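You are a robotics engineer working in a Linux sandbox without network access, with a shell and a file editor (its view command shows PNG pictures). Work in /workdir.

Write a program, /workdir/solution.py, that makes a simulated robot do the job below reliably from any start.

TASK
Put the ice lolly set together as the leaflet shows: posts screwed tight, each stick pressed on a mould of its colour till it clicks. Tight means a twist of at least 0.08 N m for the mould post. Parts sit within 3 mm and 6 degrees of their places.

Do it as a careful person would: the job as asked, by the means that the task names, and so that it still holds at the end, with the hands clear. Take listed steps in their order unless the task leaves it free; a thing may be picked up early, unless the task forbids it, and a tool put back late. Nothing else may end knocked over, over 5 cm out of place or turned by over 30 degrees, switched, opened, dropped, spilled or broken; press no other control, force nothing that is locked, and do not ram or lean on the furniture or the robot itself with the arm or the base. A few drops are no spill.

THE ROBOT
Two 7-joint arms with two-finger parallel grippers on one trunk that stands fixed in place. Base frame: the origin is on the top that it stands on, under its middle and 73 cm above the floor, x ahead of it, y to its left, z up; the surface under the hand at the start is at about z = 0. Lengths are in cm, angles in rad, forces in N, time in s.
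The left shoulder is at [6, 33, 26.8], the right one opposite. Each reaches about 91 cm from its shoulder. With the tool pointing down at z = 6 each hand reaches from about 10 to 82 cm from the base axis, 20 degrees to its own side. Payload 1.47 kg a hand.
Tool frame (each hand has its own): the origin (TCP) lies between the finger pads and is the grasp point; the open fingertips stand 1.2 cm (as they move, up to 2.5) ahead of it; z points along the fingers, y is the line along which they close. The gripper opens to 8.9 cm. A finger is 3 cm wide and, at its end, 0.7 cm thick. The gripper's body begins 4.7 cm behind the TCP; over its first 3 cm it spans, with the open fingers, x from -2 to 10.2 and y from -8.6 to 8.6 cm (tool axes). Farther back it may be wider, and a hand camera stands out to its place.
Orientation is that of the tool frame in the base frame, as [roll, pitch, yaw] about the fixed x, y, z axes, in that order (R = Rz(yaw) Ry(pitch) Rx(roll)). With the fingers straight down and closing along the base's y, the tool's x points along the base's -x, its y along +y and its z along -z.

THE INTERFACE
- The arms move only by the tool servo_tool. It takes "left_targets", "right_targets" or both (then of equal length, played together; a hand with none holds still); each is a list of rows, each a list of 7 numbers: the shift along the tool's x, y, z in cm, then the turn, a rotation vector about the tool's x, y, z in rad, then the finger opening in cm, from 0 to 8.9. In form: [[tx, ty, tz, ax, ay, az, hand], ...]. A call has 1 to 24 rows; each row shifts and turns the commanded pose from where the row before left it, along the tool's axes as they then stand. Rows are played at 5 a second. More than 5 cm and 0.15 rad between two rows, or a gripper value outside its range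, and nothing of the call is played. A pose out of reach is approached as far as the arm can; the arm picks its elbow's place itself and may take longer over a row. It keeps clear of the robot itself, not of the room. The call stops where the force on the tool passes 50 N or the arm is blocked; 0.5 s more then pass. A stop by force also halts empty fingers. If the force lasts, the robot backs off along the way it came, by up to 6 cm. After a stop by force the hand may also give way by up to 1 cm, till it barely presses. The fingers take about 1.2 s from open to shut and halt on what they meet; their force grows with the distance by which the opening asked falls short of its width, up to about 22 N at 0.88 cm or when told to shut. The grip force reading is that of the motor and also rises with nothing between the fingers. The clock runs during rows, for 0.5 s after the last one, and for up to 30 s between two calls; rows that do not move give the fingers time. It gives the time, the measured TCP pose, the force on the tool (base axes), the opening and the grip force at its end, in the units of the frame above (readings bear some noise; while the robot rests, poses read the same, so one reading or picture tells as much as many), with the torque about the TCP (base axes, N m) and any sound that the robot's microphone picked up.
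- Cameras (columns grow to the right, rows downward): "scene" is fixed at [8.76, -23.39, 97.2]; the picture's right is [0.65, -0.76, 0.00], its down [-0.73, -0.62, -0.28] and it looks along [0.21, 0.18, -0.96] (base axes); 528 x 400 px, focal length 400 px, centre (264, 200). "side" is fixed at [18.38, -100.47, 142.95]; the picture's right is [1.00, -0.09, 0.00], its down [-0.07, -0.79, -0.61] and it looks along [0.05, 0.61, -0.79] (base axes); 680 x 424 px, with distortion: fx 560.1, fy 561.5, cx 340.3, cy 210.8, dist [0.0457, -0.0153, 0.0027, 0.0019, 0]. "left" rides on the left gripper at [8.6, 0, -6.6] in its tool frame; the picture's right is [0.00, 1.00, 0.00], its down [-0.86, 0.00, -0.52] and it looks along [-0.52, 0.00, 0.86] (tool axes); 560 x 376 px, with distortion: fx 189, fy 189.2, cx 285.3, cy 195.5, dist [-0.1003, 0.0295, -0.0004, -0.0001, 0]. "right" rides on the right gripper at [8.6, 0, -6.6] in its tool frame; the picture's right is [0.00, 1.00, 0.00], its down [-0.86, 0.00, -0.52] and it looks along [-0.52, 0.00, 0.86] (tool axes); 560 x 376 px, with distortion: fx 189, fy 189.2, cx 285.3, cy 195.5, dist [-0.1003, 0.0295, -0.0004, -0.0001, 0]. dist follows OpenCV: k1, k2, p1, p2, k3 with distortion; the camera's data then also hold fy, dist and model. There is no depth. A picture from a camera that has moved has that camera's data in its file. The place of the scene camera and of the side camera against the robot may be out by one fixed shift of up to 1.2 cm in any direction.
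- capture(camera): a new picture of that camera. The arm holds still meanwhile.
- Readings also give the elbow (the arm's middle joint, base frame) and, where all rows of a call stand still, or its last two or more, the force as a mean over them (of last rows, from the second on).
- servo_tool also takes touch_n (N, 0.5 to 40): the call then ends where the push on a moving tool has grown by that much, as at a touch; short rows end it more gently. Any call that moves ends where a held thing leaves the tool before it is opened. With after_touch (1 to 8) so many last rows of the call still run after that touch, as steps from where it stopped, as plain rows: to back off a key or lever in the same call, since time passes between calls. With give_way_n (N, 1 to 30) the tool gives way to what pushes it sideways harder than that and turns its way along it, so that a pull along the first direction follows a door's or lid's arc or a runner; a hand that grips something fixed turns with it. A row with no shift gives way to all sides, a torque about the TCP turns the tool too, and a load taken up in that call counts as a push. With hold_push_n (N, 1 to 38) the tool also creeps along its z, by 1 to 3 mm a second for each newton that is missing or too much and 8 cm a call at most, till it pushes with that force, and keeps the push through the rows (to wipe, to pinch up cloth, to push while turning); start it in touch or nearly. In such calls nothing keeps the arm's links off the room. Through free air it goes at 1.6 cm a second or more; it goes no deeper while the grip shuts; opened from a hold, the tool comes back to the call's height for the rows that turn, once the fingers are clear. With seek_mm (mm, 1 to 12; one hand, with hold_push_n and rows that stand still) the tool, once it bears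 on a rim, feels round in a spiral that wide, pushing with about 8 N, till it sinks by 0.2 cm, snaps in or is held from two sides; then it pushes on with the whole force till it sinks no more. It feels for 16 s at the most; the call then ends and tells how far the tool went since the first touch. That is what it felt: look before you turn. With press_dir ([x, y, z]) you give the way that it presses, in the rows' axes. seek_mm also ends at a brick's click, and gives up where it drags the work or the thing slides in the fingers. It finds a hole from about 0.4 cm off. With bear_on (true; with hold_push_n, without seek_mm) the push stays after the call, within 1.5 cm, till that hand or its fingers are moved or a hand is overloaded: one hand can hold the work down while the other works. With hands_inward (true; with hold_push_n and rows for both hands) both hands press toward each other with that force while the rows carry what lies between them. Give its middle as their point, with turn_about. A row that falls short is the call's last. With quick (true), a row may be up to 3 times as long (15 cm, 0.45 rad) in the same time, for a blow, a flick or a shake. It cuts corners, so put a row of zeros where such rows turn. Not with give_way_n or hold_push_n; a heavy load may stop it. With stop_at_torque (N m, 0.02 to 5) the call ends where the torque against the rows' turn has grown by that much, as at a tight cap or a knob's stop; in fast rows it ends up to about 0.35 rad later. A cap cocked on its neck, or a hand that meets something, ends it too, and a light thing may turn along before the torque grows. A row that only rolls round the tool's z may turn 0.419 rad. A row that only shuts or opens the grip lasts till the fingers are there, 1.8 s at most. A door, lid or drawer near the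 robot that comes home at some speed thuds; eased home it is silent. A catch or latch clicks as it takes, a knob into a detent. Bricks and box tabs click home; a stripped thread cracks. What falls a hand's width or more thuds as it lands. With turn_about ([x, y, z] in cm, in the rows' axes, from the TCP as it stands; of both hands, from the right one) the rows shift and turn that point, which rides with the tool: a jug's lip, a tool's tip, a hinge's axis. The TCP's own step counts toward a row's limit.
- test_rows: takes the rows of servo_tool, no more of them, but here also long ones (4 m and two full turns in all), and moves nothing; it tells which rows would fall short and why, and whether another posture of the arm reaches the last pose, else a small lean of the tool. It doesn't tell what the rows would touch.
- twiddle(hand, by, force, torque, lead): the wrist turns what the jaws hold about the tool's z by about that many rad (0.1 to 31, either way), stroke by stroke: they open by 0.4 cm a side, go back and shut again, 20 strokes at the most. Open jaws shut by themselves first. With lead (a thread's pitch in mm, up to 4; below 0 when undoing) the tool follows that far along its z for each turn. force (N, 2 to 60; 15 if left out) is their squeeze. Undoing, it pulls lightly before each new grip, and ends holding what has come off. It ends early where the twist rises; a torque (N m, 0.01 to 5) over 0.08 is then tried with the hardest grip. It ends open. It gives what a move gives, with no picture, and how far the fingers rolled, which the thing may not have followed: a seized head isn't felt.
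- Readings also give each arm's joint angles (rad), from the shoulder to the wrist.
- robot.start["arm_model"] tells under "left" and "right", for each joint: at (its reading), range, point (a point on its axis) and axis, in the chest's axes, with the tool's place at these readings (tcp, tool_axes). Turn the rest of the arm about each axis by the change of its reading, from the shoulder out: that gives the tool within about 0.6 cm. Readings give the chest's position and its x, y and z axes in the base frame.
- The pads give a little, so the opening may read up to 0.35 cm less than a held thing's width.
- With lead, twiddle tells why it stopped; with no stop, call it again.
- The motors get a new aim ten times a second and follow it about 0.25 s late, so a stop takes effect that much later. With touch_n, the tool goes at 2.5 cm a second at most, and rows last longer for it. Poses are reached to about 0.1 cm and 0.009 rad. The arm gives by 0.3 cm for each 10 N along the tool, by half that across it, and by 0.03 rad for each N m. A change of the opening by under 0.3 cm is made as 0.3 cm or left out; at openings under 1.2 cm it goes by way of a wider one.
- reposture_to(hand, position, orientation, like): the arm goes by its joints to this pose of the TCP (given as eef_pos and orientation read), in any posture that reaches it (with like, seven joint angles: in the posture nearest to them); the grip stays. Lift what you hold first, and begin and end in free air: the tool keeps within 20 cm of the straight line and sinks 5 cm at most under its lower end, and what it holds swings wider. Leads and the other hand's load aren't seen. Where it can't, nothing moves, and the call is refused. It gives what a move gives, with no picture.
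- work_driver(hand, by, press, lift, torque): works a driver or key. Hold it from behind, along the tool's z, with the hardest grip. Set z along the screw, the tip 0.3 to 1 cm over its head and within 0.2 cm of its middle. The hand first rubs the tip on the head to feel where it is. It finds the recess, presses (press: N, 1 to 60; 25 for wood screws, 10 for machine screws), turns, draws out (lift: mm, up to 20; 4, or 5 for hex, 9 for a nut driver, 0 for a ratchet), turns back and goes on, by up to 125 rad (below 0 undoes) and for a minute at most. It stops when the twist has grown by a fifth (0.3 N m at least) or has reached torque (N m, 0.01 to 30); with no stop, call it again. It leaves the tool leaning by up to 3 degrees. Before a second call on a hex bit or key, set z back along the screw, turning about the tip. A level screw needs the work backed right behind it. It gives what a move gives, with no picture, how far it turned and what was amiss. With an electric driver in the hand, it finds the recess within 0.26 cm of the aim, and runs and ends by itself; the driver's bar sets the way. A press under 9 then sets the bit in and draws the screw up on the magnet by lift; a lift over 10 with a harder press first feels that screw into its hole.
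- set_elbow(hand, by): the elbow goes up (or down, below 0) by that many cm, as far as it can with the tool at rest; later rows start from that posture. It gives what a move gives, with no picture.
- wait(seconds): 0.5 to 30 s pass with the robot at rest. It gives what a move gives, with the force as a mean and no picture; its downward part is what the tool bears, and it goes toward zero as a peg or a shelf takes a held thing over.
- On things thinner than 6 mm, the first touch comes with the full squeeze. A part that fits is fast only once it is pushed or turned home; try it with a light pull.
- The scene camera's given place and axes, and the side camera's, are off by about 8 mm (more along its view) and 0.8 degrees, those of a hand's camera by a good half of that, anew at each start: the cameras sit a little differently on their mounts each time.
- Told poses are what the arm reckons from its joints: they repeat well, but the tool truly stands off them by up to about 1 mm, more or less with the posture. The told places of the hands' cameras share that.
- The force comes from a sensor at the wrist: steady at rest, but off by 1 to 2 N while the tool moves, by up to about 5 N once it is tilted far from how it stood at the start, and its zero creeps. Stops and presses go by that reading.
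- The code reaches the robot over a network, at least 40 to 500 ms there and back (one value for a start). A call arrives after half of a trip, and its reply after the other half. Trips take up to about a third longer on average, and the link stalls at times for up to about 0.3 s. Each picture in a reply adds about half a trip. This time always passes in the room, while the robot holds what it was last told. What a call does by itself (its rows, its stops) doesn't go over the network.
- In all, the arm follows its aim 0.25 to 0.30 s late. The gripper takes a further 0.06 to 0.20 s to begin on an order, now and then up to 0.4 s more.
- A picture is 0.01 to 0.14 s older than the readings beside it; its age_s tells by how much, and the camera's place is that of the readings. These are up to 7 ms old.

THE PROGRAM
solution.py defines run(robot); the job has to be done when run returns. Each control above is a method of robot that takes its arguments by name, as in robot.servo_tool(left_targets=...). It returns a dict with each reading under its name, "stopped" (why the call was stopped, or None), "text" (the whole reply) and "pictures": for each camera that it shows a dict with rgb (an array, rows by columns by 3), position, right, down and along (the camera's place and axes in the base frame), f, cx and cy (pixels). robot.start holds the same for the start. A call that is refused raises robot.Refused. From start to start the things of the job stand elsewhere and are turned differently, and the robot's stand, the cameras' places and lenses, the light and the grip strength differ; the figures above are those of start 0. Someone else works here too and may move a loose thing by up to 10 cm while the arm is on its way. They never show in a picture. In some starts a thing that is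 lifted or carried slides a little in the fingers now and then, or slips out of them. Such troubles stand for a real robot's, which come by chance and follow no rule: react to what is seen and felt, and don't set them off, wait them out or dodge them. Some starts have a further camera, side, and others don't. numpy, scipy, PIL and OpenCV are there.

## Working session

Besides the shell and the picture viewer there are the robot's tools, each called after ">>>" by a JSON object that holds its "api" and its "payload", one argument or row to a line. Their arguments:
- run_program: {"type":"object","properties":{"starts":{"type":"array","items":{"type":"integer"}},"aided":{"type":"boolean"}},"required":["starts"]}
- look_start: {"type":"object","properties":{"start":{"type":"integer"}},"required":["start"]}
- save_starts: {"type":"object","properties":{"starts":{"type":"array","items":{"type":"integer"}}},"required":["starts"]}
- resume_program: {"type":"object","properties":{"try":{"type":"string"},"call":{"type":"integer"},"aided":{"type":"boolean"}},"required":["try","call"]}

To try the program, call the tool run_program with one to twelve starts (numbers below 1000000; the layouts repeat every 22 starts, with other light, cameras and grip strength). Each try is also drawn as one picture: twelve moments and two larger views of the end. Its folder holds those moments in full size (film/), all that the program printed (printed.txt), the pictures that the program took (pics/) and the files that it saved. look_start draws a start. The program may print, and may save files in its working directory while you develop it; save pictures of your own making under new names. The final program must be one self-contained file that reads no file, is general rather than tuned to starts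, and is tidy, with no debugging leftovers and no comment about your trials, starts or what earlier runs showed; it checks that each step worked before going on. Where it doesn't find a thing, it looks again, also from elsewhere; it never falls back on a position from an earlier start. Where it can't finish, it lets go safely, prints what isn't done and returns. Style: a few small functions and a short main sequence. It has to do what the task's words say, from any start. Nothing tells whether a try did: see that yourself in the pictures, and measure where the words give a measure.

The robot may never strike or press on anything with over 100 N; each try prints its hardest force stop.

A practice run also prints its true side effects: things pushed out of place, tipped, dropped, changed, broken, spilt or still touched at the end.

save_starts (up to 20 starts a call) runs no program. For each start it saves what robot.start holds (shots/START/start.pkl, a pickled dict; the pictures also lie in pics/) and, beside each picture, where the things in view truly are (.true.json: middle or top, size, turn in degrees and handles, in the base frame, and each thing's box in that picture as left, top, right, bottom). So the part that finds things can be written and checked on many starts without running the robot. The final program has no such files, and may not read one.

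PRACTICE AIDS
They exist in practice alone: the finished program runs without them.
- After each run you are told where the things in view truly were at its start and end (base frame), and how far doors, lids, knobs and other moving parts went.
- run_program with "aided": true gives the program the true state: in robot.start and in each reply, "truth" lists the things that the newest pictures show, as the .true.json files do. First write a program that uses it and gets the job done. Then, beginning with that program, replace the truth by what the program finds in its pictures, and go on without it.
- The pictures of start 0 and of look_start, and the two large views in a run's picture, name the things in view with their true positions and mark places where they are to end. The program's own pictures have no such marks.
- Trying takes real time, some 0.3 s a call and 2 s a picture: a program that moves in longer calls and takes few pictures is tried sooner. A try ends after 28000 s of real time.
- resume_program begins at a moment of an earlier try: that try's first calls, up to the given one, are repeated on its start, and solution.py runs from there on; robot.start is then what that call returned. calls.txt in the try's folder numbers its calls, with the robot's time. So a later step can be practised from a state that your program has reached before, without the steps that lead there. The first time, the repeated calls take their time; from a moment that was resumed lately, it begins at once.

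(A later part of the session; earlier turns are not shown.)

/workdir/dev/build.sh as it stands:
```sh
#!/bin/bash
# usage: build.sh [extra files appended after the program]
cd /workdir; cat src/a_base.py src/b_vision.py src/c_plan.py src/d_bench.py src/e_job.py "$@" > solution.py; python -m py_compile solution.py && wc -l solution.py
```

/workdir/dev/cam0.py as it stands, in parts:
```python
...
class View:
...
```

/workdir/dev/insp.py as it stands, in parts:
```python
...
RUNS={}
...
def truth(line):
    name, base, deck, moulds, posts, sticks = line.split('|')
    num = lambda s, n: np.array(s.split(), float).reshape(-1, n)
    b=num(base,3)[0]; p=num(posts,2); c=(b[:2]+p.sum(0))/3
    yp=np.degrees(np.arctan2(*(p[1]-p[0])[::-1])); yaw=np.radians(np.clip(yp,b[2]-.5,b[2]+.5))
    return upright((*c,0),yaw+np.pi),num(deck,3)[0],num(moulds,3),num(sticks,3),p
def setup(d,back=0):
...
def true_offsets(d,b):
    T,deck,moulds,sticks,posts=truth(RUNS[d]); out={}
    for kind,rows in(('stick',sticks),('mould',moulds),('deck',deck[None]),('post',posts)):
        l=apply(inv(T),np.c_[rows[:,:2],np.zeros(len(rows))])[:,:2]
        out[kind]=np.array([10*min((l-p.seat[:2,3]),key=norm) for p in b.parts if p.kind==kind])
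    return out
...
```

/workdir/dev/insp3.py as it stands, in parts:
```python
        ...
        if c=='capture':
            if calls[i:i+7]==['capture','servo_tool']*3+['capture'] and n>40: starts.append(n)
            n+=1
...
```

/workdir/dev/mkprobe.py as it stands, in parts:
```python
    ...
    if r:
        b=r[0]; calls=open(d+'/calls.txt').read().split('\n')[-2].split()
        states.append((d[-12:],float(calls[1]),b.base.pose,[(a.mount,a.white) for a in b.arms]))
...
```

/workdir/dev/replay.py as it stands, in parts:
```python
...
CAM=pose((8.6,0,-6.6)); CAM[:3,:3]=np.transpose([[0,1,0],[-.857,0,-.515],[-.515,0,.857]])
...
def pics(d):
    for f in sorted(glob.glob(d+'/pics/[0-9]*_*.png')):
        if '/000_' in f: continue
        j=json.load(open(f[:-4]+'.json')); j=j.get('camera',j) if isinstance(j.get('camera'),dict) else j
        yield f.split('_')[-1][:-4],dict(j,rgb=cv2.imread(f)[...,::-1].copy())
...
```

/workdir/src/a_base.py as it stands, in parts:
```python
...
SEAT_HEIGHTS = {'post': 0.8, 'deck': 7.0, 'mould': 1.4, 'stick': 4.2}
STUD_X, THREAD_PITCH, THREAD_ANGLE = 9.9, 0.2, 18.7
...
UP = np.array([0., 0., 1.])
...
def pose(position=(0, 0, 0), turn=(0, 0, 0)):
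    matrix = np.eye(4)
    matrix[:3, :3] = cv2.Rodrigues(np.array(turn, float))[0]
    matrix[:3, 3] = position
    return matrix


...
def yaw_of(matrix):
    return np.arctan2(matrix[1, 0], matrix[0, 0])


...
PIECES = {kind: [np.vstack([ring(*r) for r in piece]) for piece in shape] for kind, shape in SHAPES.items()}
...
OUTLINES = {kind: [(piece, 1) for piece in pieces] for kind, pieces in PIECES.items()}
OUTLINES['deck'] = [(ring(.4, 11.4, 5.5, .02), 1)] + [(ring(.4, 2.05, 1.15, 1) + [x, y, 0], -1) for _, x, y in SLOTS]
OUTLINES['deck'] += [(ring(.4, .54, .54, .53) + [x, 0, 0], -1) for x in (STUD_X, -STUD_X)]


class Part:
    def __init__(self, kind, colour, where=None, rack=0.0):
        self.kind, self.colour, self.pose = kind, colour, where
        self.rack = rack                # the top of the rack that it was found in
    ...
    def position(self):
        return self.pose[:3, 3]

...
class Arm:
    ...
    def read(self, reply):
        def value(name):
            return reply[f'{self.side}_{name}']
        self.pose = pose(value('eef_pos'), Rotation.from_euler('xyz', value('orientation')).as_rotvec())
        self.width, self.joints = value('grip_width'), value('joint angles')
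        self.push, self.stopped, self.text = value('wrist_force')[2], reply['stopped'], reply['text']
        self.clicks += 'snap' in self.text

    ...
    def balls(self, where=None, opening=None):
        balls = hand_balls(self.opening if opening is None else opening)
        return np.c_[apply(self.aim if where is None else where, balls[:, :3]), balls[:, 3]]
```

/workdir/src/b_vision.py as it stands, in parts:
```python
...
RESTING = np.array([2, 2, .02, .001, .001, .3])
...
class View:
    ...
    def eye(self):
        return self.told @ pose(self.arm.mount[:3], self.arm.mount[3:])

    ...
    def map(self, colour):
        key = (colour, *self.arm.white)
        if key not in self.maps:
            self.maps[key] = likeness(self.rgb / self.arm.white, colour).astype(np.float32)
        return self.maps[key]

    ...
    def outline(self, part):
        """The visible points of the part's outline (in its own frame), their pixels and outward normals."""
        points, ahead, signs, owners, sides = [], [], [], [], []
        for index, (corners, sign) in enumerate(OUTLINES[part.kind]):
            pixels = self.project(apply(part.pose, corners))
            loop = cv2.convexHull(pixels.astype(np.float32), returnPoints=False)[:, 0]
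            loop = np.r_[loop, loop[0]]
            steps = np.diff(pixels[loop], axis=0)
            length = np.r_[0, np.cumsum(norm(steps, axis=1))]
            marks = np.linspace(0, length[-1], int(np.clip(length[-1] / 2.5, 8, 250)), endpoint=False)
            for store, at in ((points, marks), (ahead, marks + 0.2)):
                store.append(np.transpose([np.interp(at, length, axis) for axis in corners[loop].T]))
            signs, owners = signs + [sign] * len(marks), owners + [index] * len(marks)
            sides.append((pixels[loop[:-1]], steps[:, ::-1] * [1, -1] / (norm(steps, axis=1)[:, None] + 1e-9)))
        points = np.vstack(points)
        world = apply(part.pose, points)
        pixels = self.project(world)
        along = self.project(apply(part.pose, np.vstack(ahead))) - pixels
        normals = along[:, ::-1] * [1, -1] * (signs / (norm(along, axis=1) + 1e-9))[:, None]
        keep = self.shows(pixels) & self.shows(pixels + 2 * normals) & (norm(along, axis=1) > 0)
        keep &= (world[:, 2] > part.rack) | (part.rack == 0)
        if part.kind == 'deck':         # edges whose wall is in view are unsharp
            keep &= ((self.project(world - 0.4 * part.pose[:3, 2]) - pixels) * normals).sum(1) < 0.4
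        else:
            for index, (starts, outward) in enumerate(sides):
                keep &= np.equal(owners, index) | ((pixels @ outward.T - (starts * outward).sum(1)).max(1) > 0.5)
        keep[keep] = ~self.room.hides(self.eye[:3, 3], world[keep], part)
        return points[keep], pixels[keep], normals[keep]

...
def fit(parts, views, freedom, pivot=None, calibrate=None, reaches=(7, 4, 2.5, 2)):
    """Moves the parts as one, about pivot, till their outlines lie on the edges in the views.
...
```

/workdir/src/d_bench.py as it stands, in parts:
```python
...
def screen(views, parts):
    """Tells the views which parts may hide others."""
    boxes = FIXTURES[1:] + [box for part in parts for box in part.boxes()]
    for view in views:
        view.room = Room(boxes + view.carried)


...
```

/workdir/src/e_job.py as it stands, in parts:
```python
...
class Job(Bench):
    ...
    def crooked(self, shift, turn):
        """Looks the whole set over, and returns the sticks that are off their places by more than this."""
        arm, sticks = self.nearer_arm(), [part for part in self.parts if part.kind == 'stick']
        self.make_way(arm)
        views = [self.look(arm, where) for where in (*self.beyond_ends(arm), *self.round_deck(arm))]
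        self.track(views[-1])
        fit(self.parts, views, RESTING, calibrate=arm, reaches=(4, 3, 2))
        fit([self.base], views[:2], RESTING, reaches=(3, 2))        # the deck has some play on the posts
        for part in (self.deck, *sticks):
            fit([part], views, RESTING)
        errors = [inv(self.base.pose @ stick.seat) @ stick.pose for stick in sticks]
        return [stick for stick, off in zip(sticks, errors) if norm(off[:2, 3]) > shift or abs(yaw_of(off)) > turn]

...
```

View /workdir/v/nudge.png

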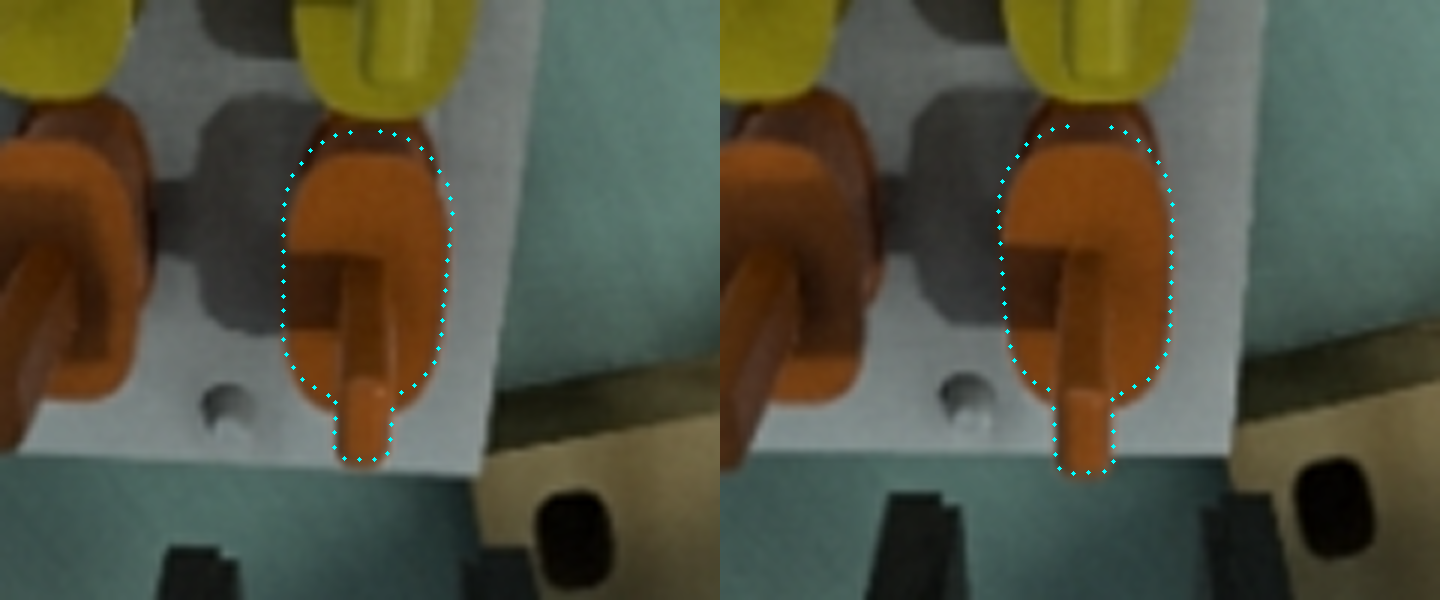

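```bash
cd /workdir; cp -r src old/src_088; python - <<'E'
def edit(p,*pairs):
    s=open(p).read()
    for a,b in pairs:
        assert s.count(a)==1,a
        s=s.replace(a,b)
    open(p,'w').write(s)
edit('src/a_base.py',('''for x in (STUD_X, -STUD_X)]


class Part''','''for x in (STUD_X, -STUD_X)]
# A stick's edge does not show against its own mould (0).
BACKDROP = [(piece + (SEAT_HEIGHTS['mould'] - SEAT_HEIGHTS['stick']) * UP, 0) for piece in PIECES['mould'][1:]]


class Part'''))
edit('src/b_vision.py',('''        for index, (corners, sign) in enumerate(OUTLINES[part.kind]):
''','''        bodies = OUTLINES[part.kind] + (BACKDROP if part.kind == 'stick' and part.placed else [])
        for index, (corners, sign) in enumerate(bodies):
'''),('''(norm(along, axis=1) > 0)
''','''normals.any(1)
'''))
E
dev/build.sh
cat > dev/insp6.py <<'E'
import sys; sys.path.insert(0,'/workdir/dev')
from insp import *
FULL=list(S.BACKDROP); grown=lambda g:[(np.c_[p[:,:2]+g*np.sign(p[:,:2]),p[:,2]],0) for p,_ in FULL]
for name,back in(('none',[]),('backdrop',FULL),('grown 1mm',grown(.1)),('grown 2mm',grown(.2))):
  S.BACKDROP[:]=back; E=[];Y=[];YM=[];N=[]
  for d in RUNS:
    if not (r:=setup(d)): continue
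    b,arm,views=r; tr=true_offsets(d,b); sticks=[p for p in b.parts if p.kind=='stick']; T,_,mo,st,_=truth(RUNS[d])
    yaw=lambda rows:[(min(rows,key=lambda r:norm(r[:2]-s.position[:2]))[2]-np.degrees(yaw_of(T))+90)%180-90 for s in sticks]
    ys,ym=yaw(st),yaw(mo)
    fit(b.parts,views,RESTING,calibrate=arm,reaches=(7,4,3,2)); fit(b.parts, views, RESTING, calibrate=arm, reaches=(4, 3, 2))
    for s in sticks: fit([s],views,RESTING)
    er=[inv(b.base.pose@k.seat)@k.pose for k in sticks]; seen=np.array([10*e[:2,3] for e in er]); sy=np.degrees([yaw_of(e) for e in er])
    e=tr['stick']-seen; E.append(e-e.mean(0)); Y.append(sy-ys); YM.append(sy-ym)
  E,Y,YM=map(np.array,(E,Y,YM)); print(name,'xy sd',E.std((0,1)).round(2).tolist(),'slot bias x',E.mean(0)[:,0],'y',E.mean(0)[:,1],'| yaw rms %.2f max %.1f'%(np.sqrt((Y**2).mean()),abs(Y).max()),'bias',Y.mean(0),'| against mould rms %.2f max %.1f'%(np.sqrt((YM**2).mean()),abs(YM).max()),flush=True)
E
python dev/insp6.py
```

```text
1316 solution.py
none xy sd [0.42, 0.44] slot bias x [ 0.3  0.2  0.1  0.1 -0.4 -0.3] y [ 0.3 -0.4  0.3 -0.1  0.2 -0.2] | yaw rms 1.04 max 3.3 bias [ 1.2  0.1  0.3  0.1 -1.2  0. ] | against mould rms 1.34 max 3.7
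backdrop xy sd [0.41, 0.44] slot bias x [ 0.3  0.1  0.1  0.1 -0.4 -0.3] y [ 0.3 -0.4  0.4 -0.2  0.1 -0.2] | yaw rms 1.04 max 3.6 bias [ 1.4 -0.1  0.4 -0.1 -1.2  0.2] | against mould rms 1.36 max 3.5
grown 1mm xy sd [0.41, 0.45] slot bias x [ 0.2  0.1  0.1  0.1 -0.4 -0.2] y [ 0.3 -0.4  0.4 -0.1  0.1 -0.3] | yaw rms 1.08 max 3.6 bias [ 1.3 -0.2  0.4 -0.1 -1.2  0.2] | against mould rms 1.38 max 3.8
grown 2mm xy sd [0.41, 0.46] slot bias x [ 0.2  0.1  0.1  0.1 -0.3 -0.2] y [ 0.3 -0.4  0.4 -0.2  0.1 -0.3] | yaw rms 1.12 max 3.8 bias [ 1.2 -0.4  0.3 -0.2 -1.1  0.3] | against mould rms 1.43 max 4.2
```

```bash
cd /workdir; cat > dev/insp7.py <<'E'
import sys; sys.path.insert(0,'/workdir/dev')
from insp import *
FULL=list(S.BACKDROP)
for d in RUNS:
    calls=[l.split()[3] for l in open(d+'/calls.txt')]; n=0; starts=[]
    for i,c in enumerate(calls):
        if c=='capture':
            if calls[i:i+7]==['capture','servo_tool']*3+['capture'] and n>40: starts.append(n)
            n+=1
    starts=[s for s in starts if s+1 not in starts]
    if len(starts)<2: continue
    b,arm,views=setup(d,n-starts[0]-4); sticks=[p for p in b.parts if p.kind=='stick']; S.BACKDROP[:]=[]
    fit(b.parts,views,RESTING,calibrate=arm,reaches=(12,7,4,3,2)); fit(b.parts, views, RESTING, calibrate=arm, reaches=(4, 3, 2))
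    for k in sticks: fit([k],views,RESTING)
    P=list(pics(d))
    for j in range(starts[0]+4,starts[1],2):
        side,pic=P[j]; a=getattr(b,side); eye=pose(pic['position']); eye[:3,:3]=np.transpose([pic['right'],pic['down'],pic['along']])
        v=View(a,pic,a.balls(eye@inv(CAM),2.2)[:-2]); screen([v],b.parts); tool=v.told@inv(CAM); s=min(sticks,key=lambda s:norm(s.position[:2]-tool[:2,3])); keep=s.pose; out=[]
        for back in([],FULL):
            S.BACKDROP[:]=back; q=fit([s],[v],RESTING); out.append('%s q %.2f'%(10*(tool[:3,:3].T@(s.position-keep[:3,3]))[:2],q)); s.pose=keep
        S.BACKDROP[:]=[]; before=[p.pose for p in b.parts]; fit(b.parts,[v],RESTING,reaches=(12,7,4,2.5,2)); sh=10*(tool[:3,:3].T@(s.position-keep[:3,3]))[:2]
        for p,w in zip(b.parts,before): p.pose=w
        print(d[-12:],side,sticks.index(s),'alone',out[0],'with backdrop',out[1],'whole set',sh)
E
python dev/insp7.py
```

```text
081_start240 left 0 alone [0.7 0.3] q 0.60 with backdrop [0.4 0.3] q 0.66 whole set [0.1 0.4]
081_start240 left 2 alone [1.8 0.3] q 0.61 with backdrop [0.3 0.2] q 0.64 whole set [-0.1  0.6]
081_start241 right 4 alone [ 0.7 -0.2] q 0.67 with backdrop [ 0.1 -0.2] q 0.72 whole set [ 0.2 -0.2]
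081_start242 right 5 alone [-0.1  0.3] q 0.57 with backdrop [-0.5  0.3] q 0.61 whole set [0.5 0.3]
081_start243 right 5 alone [2.  0.4] q 0.70 with backdrop [0.3 0.3] q 0.71 whole set [0.1 0.1]
081_start244 right 1 alone [ 2.2 -0.1] q 0.59 with backdrop [ 0.7 -0.1] q 0.64 whole set [ 1.7 -0.1]
081_start244 right 4 alone [ 0.5 -0.6] q 0.66 with backdrop [ 0.3 -0.6] q 0.73 whole set [-0.3 -0.6]
083_start257 right 3 alone [0.1 0.2] q 0.62 with backdrop [-0.9  0.2] q 0.64 whole set [-0.  -0.1]
083_start257 right 2 alone [-0.6 -0.2] q 0.62 with backdrop [-1.3 -0.1] q 0.63 whole set [-0.2 -0.4]
083_start257 right 4 alone [ 1.5 -0. ] q 0.69 with backdrop [-0.6  0. ] q 0.71 whole set [-0.2  0.1]
083_start257 right 5 alone [ 0.1 -1.5] q 0.62 with backdrop [-1.9 -1.5] q 0.62 whole set [-0.1 -0.8]
083_start259 left 0 alone [2.2 0.2] q 0.58 with backdrop [0.1 0.2] q 0.63 whole set [0.1 0.2]
083_start259 left 1 alone [ 1.5 -0.9] q 0.61 with backdrop [ 1.4 -0.9] q 0.65 whole set [ 0.  -1.2]
```

```bash
cd /workdir && ls && ls src old && md5sum solution.py && wc -l solution.py && diff -r old/src_088 src
```

```text
__pycache__
dev
old
pics
runs
shots
solution.py
src
start0
v
old:
solution_074.py
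solution_077.py
solution_081.py
solution_083.py
src_030
src_046
src_049
src_063
src_072
src_074
src_077
src_081
src_083
src_088

src:
a_base.py
b_vision.py
c_plan.py
d_bench.py
e_job.py
c73abc027febb0fc387a5bd7bb44b76e  solution.py
1316 solution.py
diff -r old/src_088/a_base.py src/a_base.py
96a97,98
> # A stick's edge does not show against its own mould (0).
> BACKDROP = [(piece + (SEAT_HEIGHTS['mould'] - SEAT_HEIGHTS['stick']) * UP, 0) for piece in PIECES['mould'][1:]]
diff -r old/src_088/b_vision.py src/b_vision.py
88c88,89
<         for index, (corners, sign) in enumerate(OUTLINES[part.kind]):
---
>         bodies = OUTLINES[part.kind] + (BACKDROP if part.kind == 'stick' and part.placed else [])
>         for index, (corners, sign) in enumerate(bodies):
104c105
<         keep = self.shows(pixels) & self.shows(pixels + 2 * normals) & (norm(along, axis=1) > 0)
---
>         keep = self.shows(pixels) & self.shows(pixels + 2 * normals) & normals.any(1)
```

```bash
cd /workdir && cat src/a_base.py src/b_vision.py
```

```text
"""Puts the ice lolly set together: posts, deck, moulds, sticks.

Lengths are in cm, angles in rad, forces in N. A pose is a 4 x 4 matrix in the robot's base frame.
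A part's own frame has its origin under its middle, x along its length and z up.
"""
import functools
import itertools
from collections import namedtuple

import cv2
import numpy as np
from numpy.linalg import inv, norm
from scipy.spatial.transform import Rotation

# ------------------------------------------------------------------------------------ the set

# Each part is a few convex pieces, each piece a stack of rounded rectangles:
# (height, half length, half width, corner radius).
SHAPES = {
    'base': [[(0, 11.4, 5.55, 1.0), (1.0, 11.57, 5.8, 1.15)]],
    'post': [[(0, .95, .95, .94), (6.2, .95, .95, .94)], [(6.2, .48, .48, .47), (7.4, .35, .35, .34)]],
    'deck': [[(0, 11.4, 5.5, .05), (.4, 11.4, 5.5, .05)]],
    'mould': [[(0, 1.55, .7, .65), (6.0, 1.92, 1.1, 1.0)], [(6.0, 2.33, 1.3, 1.22), (6.3, 2.33, 1.3, 1.22)],
              [(6.3, 2.0, 1.1, .98), (8.4, 2.03, 1.12, .98)]],
    'stick': [[(0, .57, .15, .05), (5.6, .57, .15, .05)], [(5.65, 2.45, 1.33, 1.25), (6.05, 2.5, 1.38, 1.28)],
              [(6.05, .78, .39, .2), (10.2, .78, .39, .2)]],
}
# How a part is gripped: how far down it the fingertips reach, its width across and its width along.
GRIPS = {'post': (4.0, 1.9, 1.9), 'deck': (-1.0, 2.9, None), 'mould': (6.55, 2.3, 4.05), 'stick': (6.35, .8, 1.6)}
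SEAT_HEIGHTS = {'post': 0.8, 'deck': 7.0, 'mould': 1.4, 'stick': 4.2}
STUD_X, THREAD_PITCH, THREAD_ANGLE = 9.9, 0.2, 18.7
MAY_SHIFT, MAY_TURN = 0.3, np.radians(6)        # how far a part may sit off its place
# The leaflet's view from above, with x pointing to the robot's left.
SLOTS = [(colour, x, y) for colour, x in (('orange', 5.6), ('yellow', 0), ('purple', -5.6)) for y in (2.6, -2.6)]

# ------------------------------------------------------------------------------------ geometry

UP = np.array([0., 0., 1.])
DOWNWARD = np.diag([1., -1., -1., 1.])
Box = namedtuple('Box', 'pose halves rounding owner', defaults=(0, None))


class Trouble(Exception):
    """A step did not work."""


def pose(position=(0, 0, 0), turn=(0, 0, 0)):
    matrix = np.eye(4)
    matrix[:3, :3] = cv2.Rodrigues(np.array(turn, float))[0]
    matrix[:3, 3] = position
    return matrix


def upright(position, yaw):
    return pose(position, (0, 0, yaw))


def tool_pose(position, heading, lean=(0, 0, 0)):
    """Fingers down, the camera to the side of heading, the whole then tipped by lean."""
    return pose(position, lean) @ upright((0, 0, 0), heading) @ DOWNWARD


def raised(matrix, height):
    return pose((0, 0, height)) @ matrix


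def apply(matrix, points):
    return np.asarray(points) @ matrix[:3, :3].T + matrix[:3, 3]


def yaw_of(matrix):
    return np.arctan2(matrix[1, 0], matrix[0, 0])


def wrap(angle):
    return (angle + np.pi) % (2 * np.pi) - np.pi


def drift(before, after):
    """How far a part has gone between two poses, a turn of 0.15 rad counting as 1 cm."""
    step = inv(before) @ after
    return norm(step[:3, 3]) + Rotation.from_matrix(step[:3, :3]).magnitude() / 0.15


def ring(height, half_length, half_width, radius, per_corner=5):
    angles = np.concatenate([np.linspace(0, np.pi / 2, per_corner) + k * np.pi / 2 for k in range(4)])
    corners = np.repeat([[1, 1], [-1, 1], [-1, -1], [1, -1]], per_corner, axis=0)
    flat = corners * [half_length - radius, half_width - radius] + radius * np.c_[np.cos(angles), np.sin(angles)]
    return np.c_[flat, np.full(len(flat), height)]


PIECES = {kind: [np.vstack([ring(*r) for r in piece]) for piece in shape] for kind, shape in SHAPES.items()}
# What is outlined in a picture: convex bodies (1) and holes (-1).
OUTLINES = {kind: [(piece, 1) for piece in pieces] for kind, pieces in PIECES.items()}
OUTLINES['deck'] = [(ring(.4, 11.4, 5.5, .02), 1)] + [(ring(.4, 2.05, 1.15, 1) + [x, y, 0], -1) for _, x, y in SLOTS]
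OUTLINES['deck'] += [(ring(.4, .54, .54, .53) + [x, 0, 0], -1) for x in (STUD_X, -STUD_X)]
# A stick's edge does not show against its own mould (0).
BACKDROP = [(piece + (SEAT_HEIGHTS['mould'] - SEAT_HEIGHTS['stick']) * UP, 0) for piece in PIECES['mould'][1:]]


class Part:
    def __init__(self, kind, colour, where=None, rack=0.0):
        self.kind, self.colour, self.pose = kind, colour, where
        self.rack = rack                # the top of the rack that it was found in
        self.placed = kind == 'base'
        self.seat = None                # where it was put, in the base's frame

    def __str__(self):
        return f'{self.colour} {self.kind}'

    @property
    def position(self):
        return self.pose[:3, 3]

    @property
    def middle(self):
        return apply(self.pose, (0, 0, SHAPES[self.kind][-1][-1][0] / 2))

    @property
    def stands(self):
        """Whether it is upright; of the deck, whether it is borne clear of the table."""
        return self.points()[:, 2].min() > 1.7 if self.kind == 'deck' else self.pose[2, 2] > 0.99

    def points(self):
        return apply(self.pose, np.vstack(PIECES[self.kind]))

    def boxes(self):
        spans = [(piece.min(0), piece.max(0)) for piece in PIECES[self.kind]]
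        return [Box(self.pose @ pose((low + high) / 2), (high - low) / 2, 0, self) for low, high in spans]


# ------------------------------------------------------------------------------------ the arms

WRIST = 24.7        # from the wrist's axis to the TCP


def tip_reach(opening):
    """How far the fingertips stand ahead of the TCP; they swing forward as they close."""
    return np.sqrt(5.5 ** 2 - (opening / 2 - 0.9) ** 2) - 3.0


def hand_balls(opening):
    """The gripper as balls (x, y, z, radius) in the tool frame; the bulky parts have some room to spare."""
    tip, gap = tip_reach(opening), opening / 2
    finger = [(x, gap + .35, tip - .35, .35) for x in (-1.15, 0, 1.15)]
    finger += [(x, gap + .65, tip - back, .7) for x in (-.8, .8) for back in (1.6, 3, 4.2)]
    finger += [(0, gap + 1.8, tip - 5.6, 1.3), (0, 4.8 + opening / 3, -4.2 - opening / 4, 1.4),
               (0, 2.7, -5.8, 3.1), (0, 2, -9.5, 3.7), (-4.2, 1, -8.9, 2.3), (-4.2, 1, -10.2, 2.3)]
    middle = [(0, 0, -back, 5.0) for back in (14, 19, 25)] + [(8.9, 0, -7.2, 2.7), (5.5, 0, -10, 1.4)]
    return np.vstack([finger, np.array(finger) * [1, -1, 1, 1], middle])


class Arm:
    """One arm. It keeps count of the commanded pose, aim, since all rows are steps from that."""

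    def __init__(self, robot, side):
        self.robot, self.side, self.sign = robot, side, 1 if side == 'left' else -1
        self.shoulder = np.array([6, 33 * self.sign, 26.8])
        self.mount, self.white = np.zeros(6), np.full(3, 150, np.float32)
        self.load = self.held = self.source = None      # the part in the fingers, how it sits there, where it lay
        self.grasp = self.clicks = 0                    # the width of that part; how many clicks were heard
        self.read(robot.start)
        self.aim, self.opening = self.pose, min(self.width, 8.9)

    def read(self, reply):
        def value(name):
            return reply[f'{self.side}_{name}']
        self.pose = pose(value('eef_pos'), Rotation.from_euler('xyz', value('orientation')).as_rotvec())
        self.width, self.joints = value('grip_width'), value('joint angles')
        self.push, self.stopped, self.text = value('wrist_force')[2], reply['stopped'], reply['text']
        self.clicks += 'snap' in self.text

    @property
    def holds(self):
        return self.load is not None and abs(self.width - self.grasp) < 0.4

    def wrist(self, where):
        return where[:3, 3] - WRIST * where[:3, 2] - self.shoulder

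    def fold(self, where):
        """How far the wrist is from the ring about the shoulder that the folded arm comes to."""
        wrist = self.wrist(where)
        return np.hypot(max(norm(wrist[:2]) - 7.6, 0), wrist[2])

    def polar(self, where):
        """Radius, azimuth and height about the shoulder, the wrist's roll and the tool's lean."""
        axis = np.cross(where[:3, 2], UP)
        lean = axis * np.arctan2(norm(axis), -where[2, 2]) / max(norm(axis), 1e-9)
        (x, y, _), wrist = where[:3, 3] - self.shoulder, self.wrist(where)
        azimuth, plane = np.arctan2(y, x), np.arctan2(wrist[1], wrist[0])
        roll = wrap(yaw_of(pose(turn=-lean) @ where) - plane) + wrap(plane - azimuth)
        return np.array([np.hypot(x, y), azimuth, where[2, 3], roll, lean[0], lean[1]])

    def from_polar(self, radius, azimuth, height, roll=0, lean_x=0, lean_y=0):
        x, y = self.shoulder[:2] + radius * np.array([np.cos(azimuth), np.sin(azimuth)])
        return tool_pose((x, y, height), azimuth + roll, (lean_x, lean_y, 0))

    def parking(self):
        return self.from_polar(38, 0.95 * self.sign, 36, np.clip(self.polar(self.aim)[3], -1.6, 1.6))

    @property
    def parked(self):
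        return norm((self.parking() - self.aim)[:3, 3]) < 5

    def route(self, stops, pace=4.0):
        """Poses a row apart: round the shoulder, the wrist turning the way that its last joint allows."""
        here, poses = self.polar(self.aim), []
        here[3] += 2 * np.pi * np.round((self.sign * (self.joints[4] + self.joints[6]) - here[3]) / (2 * np.pi))
        for stop in stops:
            step = self.polar(stop) - here
            if abs(here[3] + step[3]) > 2.75:
                step[3] = wrap(step[3])
            length = norm([step[0], step[1] * max(here[0], here[0] + step[0]), step[2]])
            count = int(max(length / pace, (abs(step[1] + step[3]) + norm(step[4:])) / 0.14)) + 1
            poses += [self.from_polar(*(here + step * (k + 1) / count)) for k in range(count)] + [stop]
            here = here + step
        return poses

    def rows(self, poses):
        steps = [inv(a) @ b for a, b in zip([self.aim] + poses, poses)]
        return [[*map(float, step[:3, 3]), *map(float, Rotation.from_matrix(step[:3, :3]).as_rotvec()),
                 float(self.opening)] for step in steps]

    def can_follow(self, stops):
        poses = self.route(stops)
        rows = self.rows(poses[::-(len(poses) // 24 + 1)][::-1])
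        return 'fall short' not in self.robot.test_rows(**{self.side + '_targets': rows})['text']

    def servo(self, poses, **options):
        self.read(self.robot.servo_tool(**{self.side + '_targets': self.rows(poses)}, **options))
        halted = self.stopped or 'out of reach' in self.text
        self.aim = self.pose if halted or 'hold_push_n' in options else poses[-1]
        if self.load and not self.holds:
            raise Trouble(f'the {self.load} has slipped')
        return halted

    def play(self, poses, **options):
        """Runs through the poses and tells whether it ended early: by a stop that the options ask for, or the reach."""
        for first in range(0, len(poses), 24):
            if self.servo(poses[first:first + 24], **options):
                if self.stopped and not (options and ' asked' in self.stopped):
                    raise Trouble(f'the {self.side} arm was halted: {self.stopped}')
                return True
        return False

    def move(self, *stops, slack=0.6):
        for stop in stops:
            if self.play(self.route([stop])):
                self.shift_elbow(-5 if self.joints[3] > 3 else 20)      # a folded arm gets nearer with its elbow out
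                self.play(self.route([stop]))
            miss = self.pose[:3, 3] - stop[:3, 3]
            if norm(miss) > slack:
                self.aim = self.pose
                raise Trouble(f'the {self.side} arm fell short by {norm(miss):.1f} cm')
        self.aim = pose(0.3 * (self.pose - self.aim)[:3, 3]) @ self.aim

    def lower(self, depth, touch, step=0.5):
        """Goes straight down by depth, and tells whether it ended sooner, as at a push of touch newtons."""
        count = int(depth / step) + 1
        return self.play([raised(self.aim, -depth * (k + 1) / count) for k in range(count)], touch_n=touch)

    def seek(self, width_mm):
        """Feels round for the hole whose rim the part in the fingers bears on."""
        self.servo([self.aim] * 4, hold_push_n=12, seek_mm=width_mm, press_dir=(-self.aim[2, :3]).tolist())

    def grip(self, opening):
        self.opening = opening
        self.play([self.aim])

    def shift_elbow(self, by):
        self.read(self.robot.set_elbow(hand=self.side, by=by))
        self.aim = self.pose

    def settle(self, where):
        """Goes by the joints to this pose, in an ordinary elbow-up posture."""
        _, azimuth, _, roll, _, _ = self.polar(where)
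        like = [-self.sign * azimuth, -0.3, 0, 2.0, 0, 1.3, self.sign * roll]
        self.read(self.robot.reposture_to(
            hand=self.side, position=where[:3, 3].tolist(), like=[float(q) for q in like],
            orientation=Rotation.from_matrix(where[:3, :3]).as_euler('xyz').tolist()))
        self.aim = self.pose

    def balls(self, where=None, opening=None):
        balls = hand_balls(self.opening if opening is None else opening)
        return np.c_[apply(self.aim if where is None else where, balls[:, :3]), balls[:, 3]]


# ------------------------------------------------------------------------------------ seeing

GRID = np.stack(np.meshgrid(np.arange(-12, 70, 0.5), np.arange(-95, 65, 0.5), indexing='ij'), -1)
SPHERE = np.array([p / norm(p) for p in itertools.product((-1, 0, 1), repeat=3) if any(p)])
# How far a fit may shift and turn a part (x, y, z, roll, pitch, yaw).
RESTING = np.array([2, 2, .02, .001, .001, .3])
ROUND = np.array([2, 2, .02, .001, .001, .001])
LOOSE = np.array([1, 1, .4, .1, .1, .3])


def ramp(value, low, high):
    return np.clip((value - low) / (high - low), 0, 1)


def likeness(rgb, colour):
    """How much each pixel looks like the colour, from 0 to 1; in rgb the deck's white is 1."""
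    red, green, blue = rgb.transpose(2, 0, 1)
    total = red + green + blue + 0.1
    rosy, warm = (red - green) / total, ((red + green) / 2 - blue) / total
    if colour == 'white':
        return 1.5 * np.minimum(rgb.min(2), 1.1)
    if colour == 'grey':
        return ramp(np.hypot(rosy, warm), 0.08, 0.03) * ramp(green - red, 0.09, 0.035) * ramp(total, 0.7, 1.1)
    if colour == 'blue':
        return ramp(-warm, 0.03, 0.13) * ramp(rosy, 0.02, -0.02)
    if colour == 'orange':
        return ramp(rosy - 0.55 * warm, 0, 0.08) * ramp(warm - 0.1 * rosy, 0, 0.06)
    if colour == 'yellow':
        return ramp(warm - 2.2 * rosy, 0, 0.14) * ramp(warm, 0.03, 0.13)
    return ramp(rosy, 0.01, 0.09) * ramp(0.8 * rosy - warm, -0.02, 0.08)


def sample(image, pixels):
    columns, rows = pixels.astype(np.float32).transpose(2, 0, 1)
    return cv2.remap(image, columns, rows, cv2.INTER_LINEAR)


class View:
    """A picture from a hand's camera. The arm keeps what is learnt of that camera's mount and colour cast."""

    def __init__(self, arm, picture, hands):
        axes = Rotation.from_matrix(np.transpose([picture['right'], picture['down'], picture['along']]))
        self.arm, self.picture, self.room, self.carried = arm, picture, None, arm.load.boxes() if arm.load else []
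        self.told = pose(picture['position'], axes.as_rotvec())
        self.rgb, self.maps = cv2.GaussianBlur(picture['rgb'].astype(np.float32), (0, 0), 0.7), {}
        self.light = np.log(self.rgb.sum(2) + 30)
        self.clear = np.zeros_like(self.light)
        self.clear[4:-4, 4:-4] = 1
        for ball in hands:
            surface = ball[:3] + (ball[3] + 0.15) * SPHERE
            surface = surface[apply(inv(self.eye), surface)[:, 2] > 0.5]
            if len(surface) > 13:
                cv2.fillConvexPoly(self.clear, cv2.convexHull(self.project(surface).astype(np.int32)), 0)

    @property
    def eye(self):
        return self.told @ pose(self.arm.mount[:3], self.arm.mount[3:])

    def project(self, points):
        local, lens = apply(inv(self.eye), points), self.picture
        x, y = np.clip(local[:, :2] / np.maximum(local[:, 2:], 0.01), -3, 3).T
        (k1, k2, p1, p2, k3), r2 = lens['dist'], x * x + y * y
        gain = 1 + r2 * (k1 + r2 * (k2 + r2 * k3)) + 2 * (p1 * y + p2 * x)
        bent = np.c_[x * gain + p2 * r2, y * gain + p1 * r2]
        return bent * (lens['f'], lens['fy']) + (lens['cx'] - 0.5, lens['cy'] - 0.5)

    def map(self, colour):
        key = (colour, *self.arm.white)
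        if key not in self.maps:
            self.maps[key] = likeness(self.rgb / self.arm.white, colour).astype(np.float32)
        return self.maps[key]

    def fall(self, colour, inner, outer):
        """How much more the inner pixels look like the colour than the outer ones."""
        fall = sample(self.map(colour), inner) - sample(self.map(colour), outer)
        if colour == 'grey':            # in glare a post differs from the table in brightness alone
            fall += np.minimum(2 * abs(sample(self.light, inner) - sample(self.light, outer)), 0.5)
        return fall

    def shows(self, pixels):
        return sample(self.clear, pixels[None])[0] > 0.99

    def outline(self, part):
        """The visible points of the part's outline (in its own frame), their pixels and outward normals."""
        points, ahead, signs, owners, sides = [], [], [], [], []
        bodies = OUTLINES[part.kind] + (BACKDROP if part.kind == 'stick' and part.placed else [])
        for index, (corners, sign) in enumerate(bodies):
            pixels = self.project(apply(part.pose, corners))
            loop = cv2.convexHull(pixels.astype(np.float32), returnPoints=False)[:, 0]
            loop = np.r_[loop, loop[0]]
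            steps = np.diff(pixels[loop], axis=0)
            length = np.r_[0, np.cumsum(norm(steps, axis=1))]
            marks = np.linspace(0, length[-1], int(np.clip(length[-1] / 2.5, 8, 250)), endpoint=False)
            for store, at in ((points, marks), (ahead, marks + 0.2)):
                store.append(np.transpose([np.interp(at, length, axis) for axis in corners[loop].T]))
            signs, owners = signs + [sign] * len(marks), owners + [index] * len(marks)
            sides.append((pixels[loop[:-1]], steps[:, ::-1] * [1, -1] / (norm(steps, axis=1)[:, None] + 1e-9)))
        points = np.vstack(points)
        world = apply(part.pose, points)
        pixels = self.project(world)
        along = self.project(apply(part.pose, np.vstack(ahead))) - pixels
        normals = along[:, ::-1] * [1, -1] * (signs / (norm(along, axis=1) + 1e-9))[:, None]
        keep = self.shows(pixels) & self.shows(pixels + 2 * normals) & normals.any(1)
        keep &= (world[:, 2] > part.rack) | (part.rack == 0)
        if part.kind == 'deck':         # edges whose wall is in view are unsharp
            keep &= ((self.project(world - 0.4 * part.pose[:3, 2]) - pixels) * normals).sum(1) < 0.4
        else:
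            for index, (starts, outward) in enumerate(sides):
                keep &= np.equal(owners, index) | ((pixels @ outward.T - (starts * outward).sum(1)).max(1) > 0.5)
        keep[keep] = ~self.room.hides(self.eye[:3, 3], world[keep], part)
        return points[keep], pixels[keep], normals[keep]

    def edges(self, part, reach):
        """Outline points, their normals, and the pixels up to reach away where the part's colour ends."""
        points, pixels, normals = self.outline(part)
        if not len(points):
            return points, normals, pixels
        steps, outward = np.arange(-reach - 0.5, reach + 0.6, 0.5), normals[:, None]
        line = pixels[:, None] + steps[:, None] * outward
        fall = sum(self.fall(part.colour, line - by * outward, line + by * outward) for by in (0.5, 1))
        best = np.argmax((fall * np.exp(-0.35 * (steps / reach) ** 2))[:, 1:-1], axis=1) + 1
        before, peak, after = (fall[np.arange(len(fall)), best + k] for k in (-1, 0, 1))
        offset = steps[best] + np.clip(0.25 * (before - after) / np.minimum(before + after - 2 * peak, -1e-6), -.5, .5)
        found = peak > 0.15
        return points[found], normals[found], (pixels + offset[:, None] * normals)[found]


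def match(parts, views, share=1.0):
    """How sharply the parts' colours end along their outlines, or the faintest share of them: near 0 if not there."""
    falls = [np.zeros(15)]
    for view, part in itertools.product(views, parts):
        _, pixels, normals = view.outline(part)
        if len(pixels):
            falls.append(view.fall(part.colour, pixels[None] - 1.8 * normals, pixels[None] + 1.8 * normals)[0])
    falls = np.sort(np.concatenate(falls))
    return falls[:int(share * len(falls))].mean()


def fit(parts, views, freedom, pivot=None, calibrate=None, reaches=(7, 4, 2.5, 2)):
    """Moves the parts as one, about pivot, till their outlines lie on the edges in the views.

    With calibrate (an arm), that arm's camera mount is fitted too. It returns the match."""
    pivot = pose(parts[0].middle) if pivot is None else pivot
    starts, mount = [inv(pivot) @ part.pose for part in parts], None if calibrate is None else calibrate.mount
    spread = np.r_[freedom, 0.5, [] if calibrate is None else [1, 1, 1, .015, .015, .015]]

    def misses(state, found):
        for part, start in zip(parts, starts):
            part.pose = pivot @ pose(state[:3], state[3:6]) @ start
        if calibrate is not None:
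            calibrate.mount = mount + state[7:]
        return np.concatenate([[]] + [((view.project(apply(part.pose, points)) - pixels) * normals).sum(1) + state[6]
                                      for view, part, points, normals, pixels in found if len(points)])

    state = np.zeros(len(spread))
    for reach in reaches:
        found = [(view, part, *view.edges(part, reach)) for view in views for part in parts]
        miss = misses(state, found)
        slope = np.transpose([misses(state + 1e-4 * nudge, found) - miss for nudge in np.eye(len(state))]) / 1e-4
        step = np.zeros(len(state))
        for scale in reach / np.array([1, 2, 3, 4, 4]):
            weighted = slope.T / (1 + ((miss + slope @ step) / scale) ** 2) ** 2
            step = -np.linalg.solve(weighted @ slope + np.diag(spread ** -2), weighted @ miss + state * spread ** -2)
        state = state + step
        misses(state, found)
    return match(parts, views)


@functools.cache
def probes(kind):
    """Points just inside a part, and points just outside it."""
    inside, outside = [], [[(x + dx, y, 0.4) for _, x, y in SLOTS for dx in (-1, 0, 1)]] if kind == 'deck' else []
    for piece in SHAPES[kind]:
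        low, high = np.array(piece[0]), np.array(piece[-1])
        for level in np.linspace(high, low, int((high[0] - low[0]) / 1.5) + 1):
            for store, by in ((inside, -min(0.7, level[2])), (outside, 1.1)):
                corners = ring(level[0], *(level[1:3] + by), max(level[3] + by, 0), 2)
                store += [corners + share * (np.roll(corners, 1, axis=0) - corners)
                          for share in np.arange(0, 1, 4 / max(4, 2 * level[1]))]
    return np.vstack(inside), np.vstack(outside)


def spots(like, views, allowed, count):
    """Where the views, laid over one another, look most like a part that rests like this one: scored guesses."""
    margin = 28

    @functools.cache
    def layer(height):
        points = np.c_[GRID.reshape(-1, 2), np.full(GRID.size // 2, height)]
        total, weight = 0, 0.3
        for view in views:
            pixels = view.project(points).reshape(GRID.shape)
            seen = sample(view.clear, pixels)
            total, weight = total + seen * sample(view.map(like.colour), pixels), weight + seen
        return np.pad(total / weight, margin)

    turns = np.arange(0, np.pi, np.pi / 36) if like.kind in ('base', 'deck') else np.arange(0, np.pi, np.pi / 12)
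    poses = [upright((0, 0, 0), turn) @ like.pose for turn in turns]
    scores = np.zeros((len(poses), *GRID.shape[:2]), np.float32)
    for score, where in zip(scores, poses):
        for points, sign in zip(probes(like.kind), (1, -1)):
            points = apply(where, points)
            points = points[points[:, 2] >= like.rack + 0.2 * (like.rack > 0)]
            for x, y, z in np.round(points * [2, 2, 1] + [margin, margin, 0]).astype(int):
                score += layer(z)[x:x + score.shape[0], y:y + score.shape[1]] * (sign / len(points))
    best = np.where(allowed, scores.max(0), -1)
    for _ in range(count):
        cell = np.unravel_index(best.argmax(), best.shape)
        where = pose((*GRID[cell], 0)) @ poses[scores[:, cell[0], cell[1]].argmax()]
        yield best[cell], Part(like.kind, like.colour, where, like.rack)
        best[norm(GRID - GRID[cell], axis=2) < 3] = -1


def nearest(views, part, count=5):
    """The closest views that have the part in them."""
    showing = [view for view in views if view.shows(view.project(part.middle[None]))[0]]
    return sorted(showing, key=lambda view: norm(view.eye[:3, 3] - part.middle))[:count]
```

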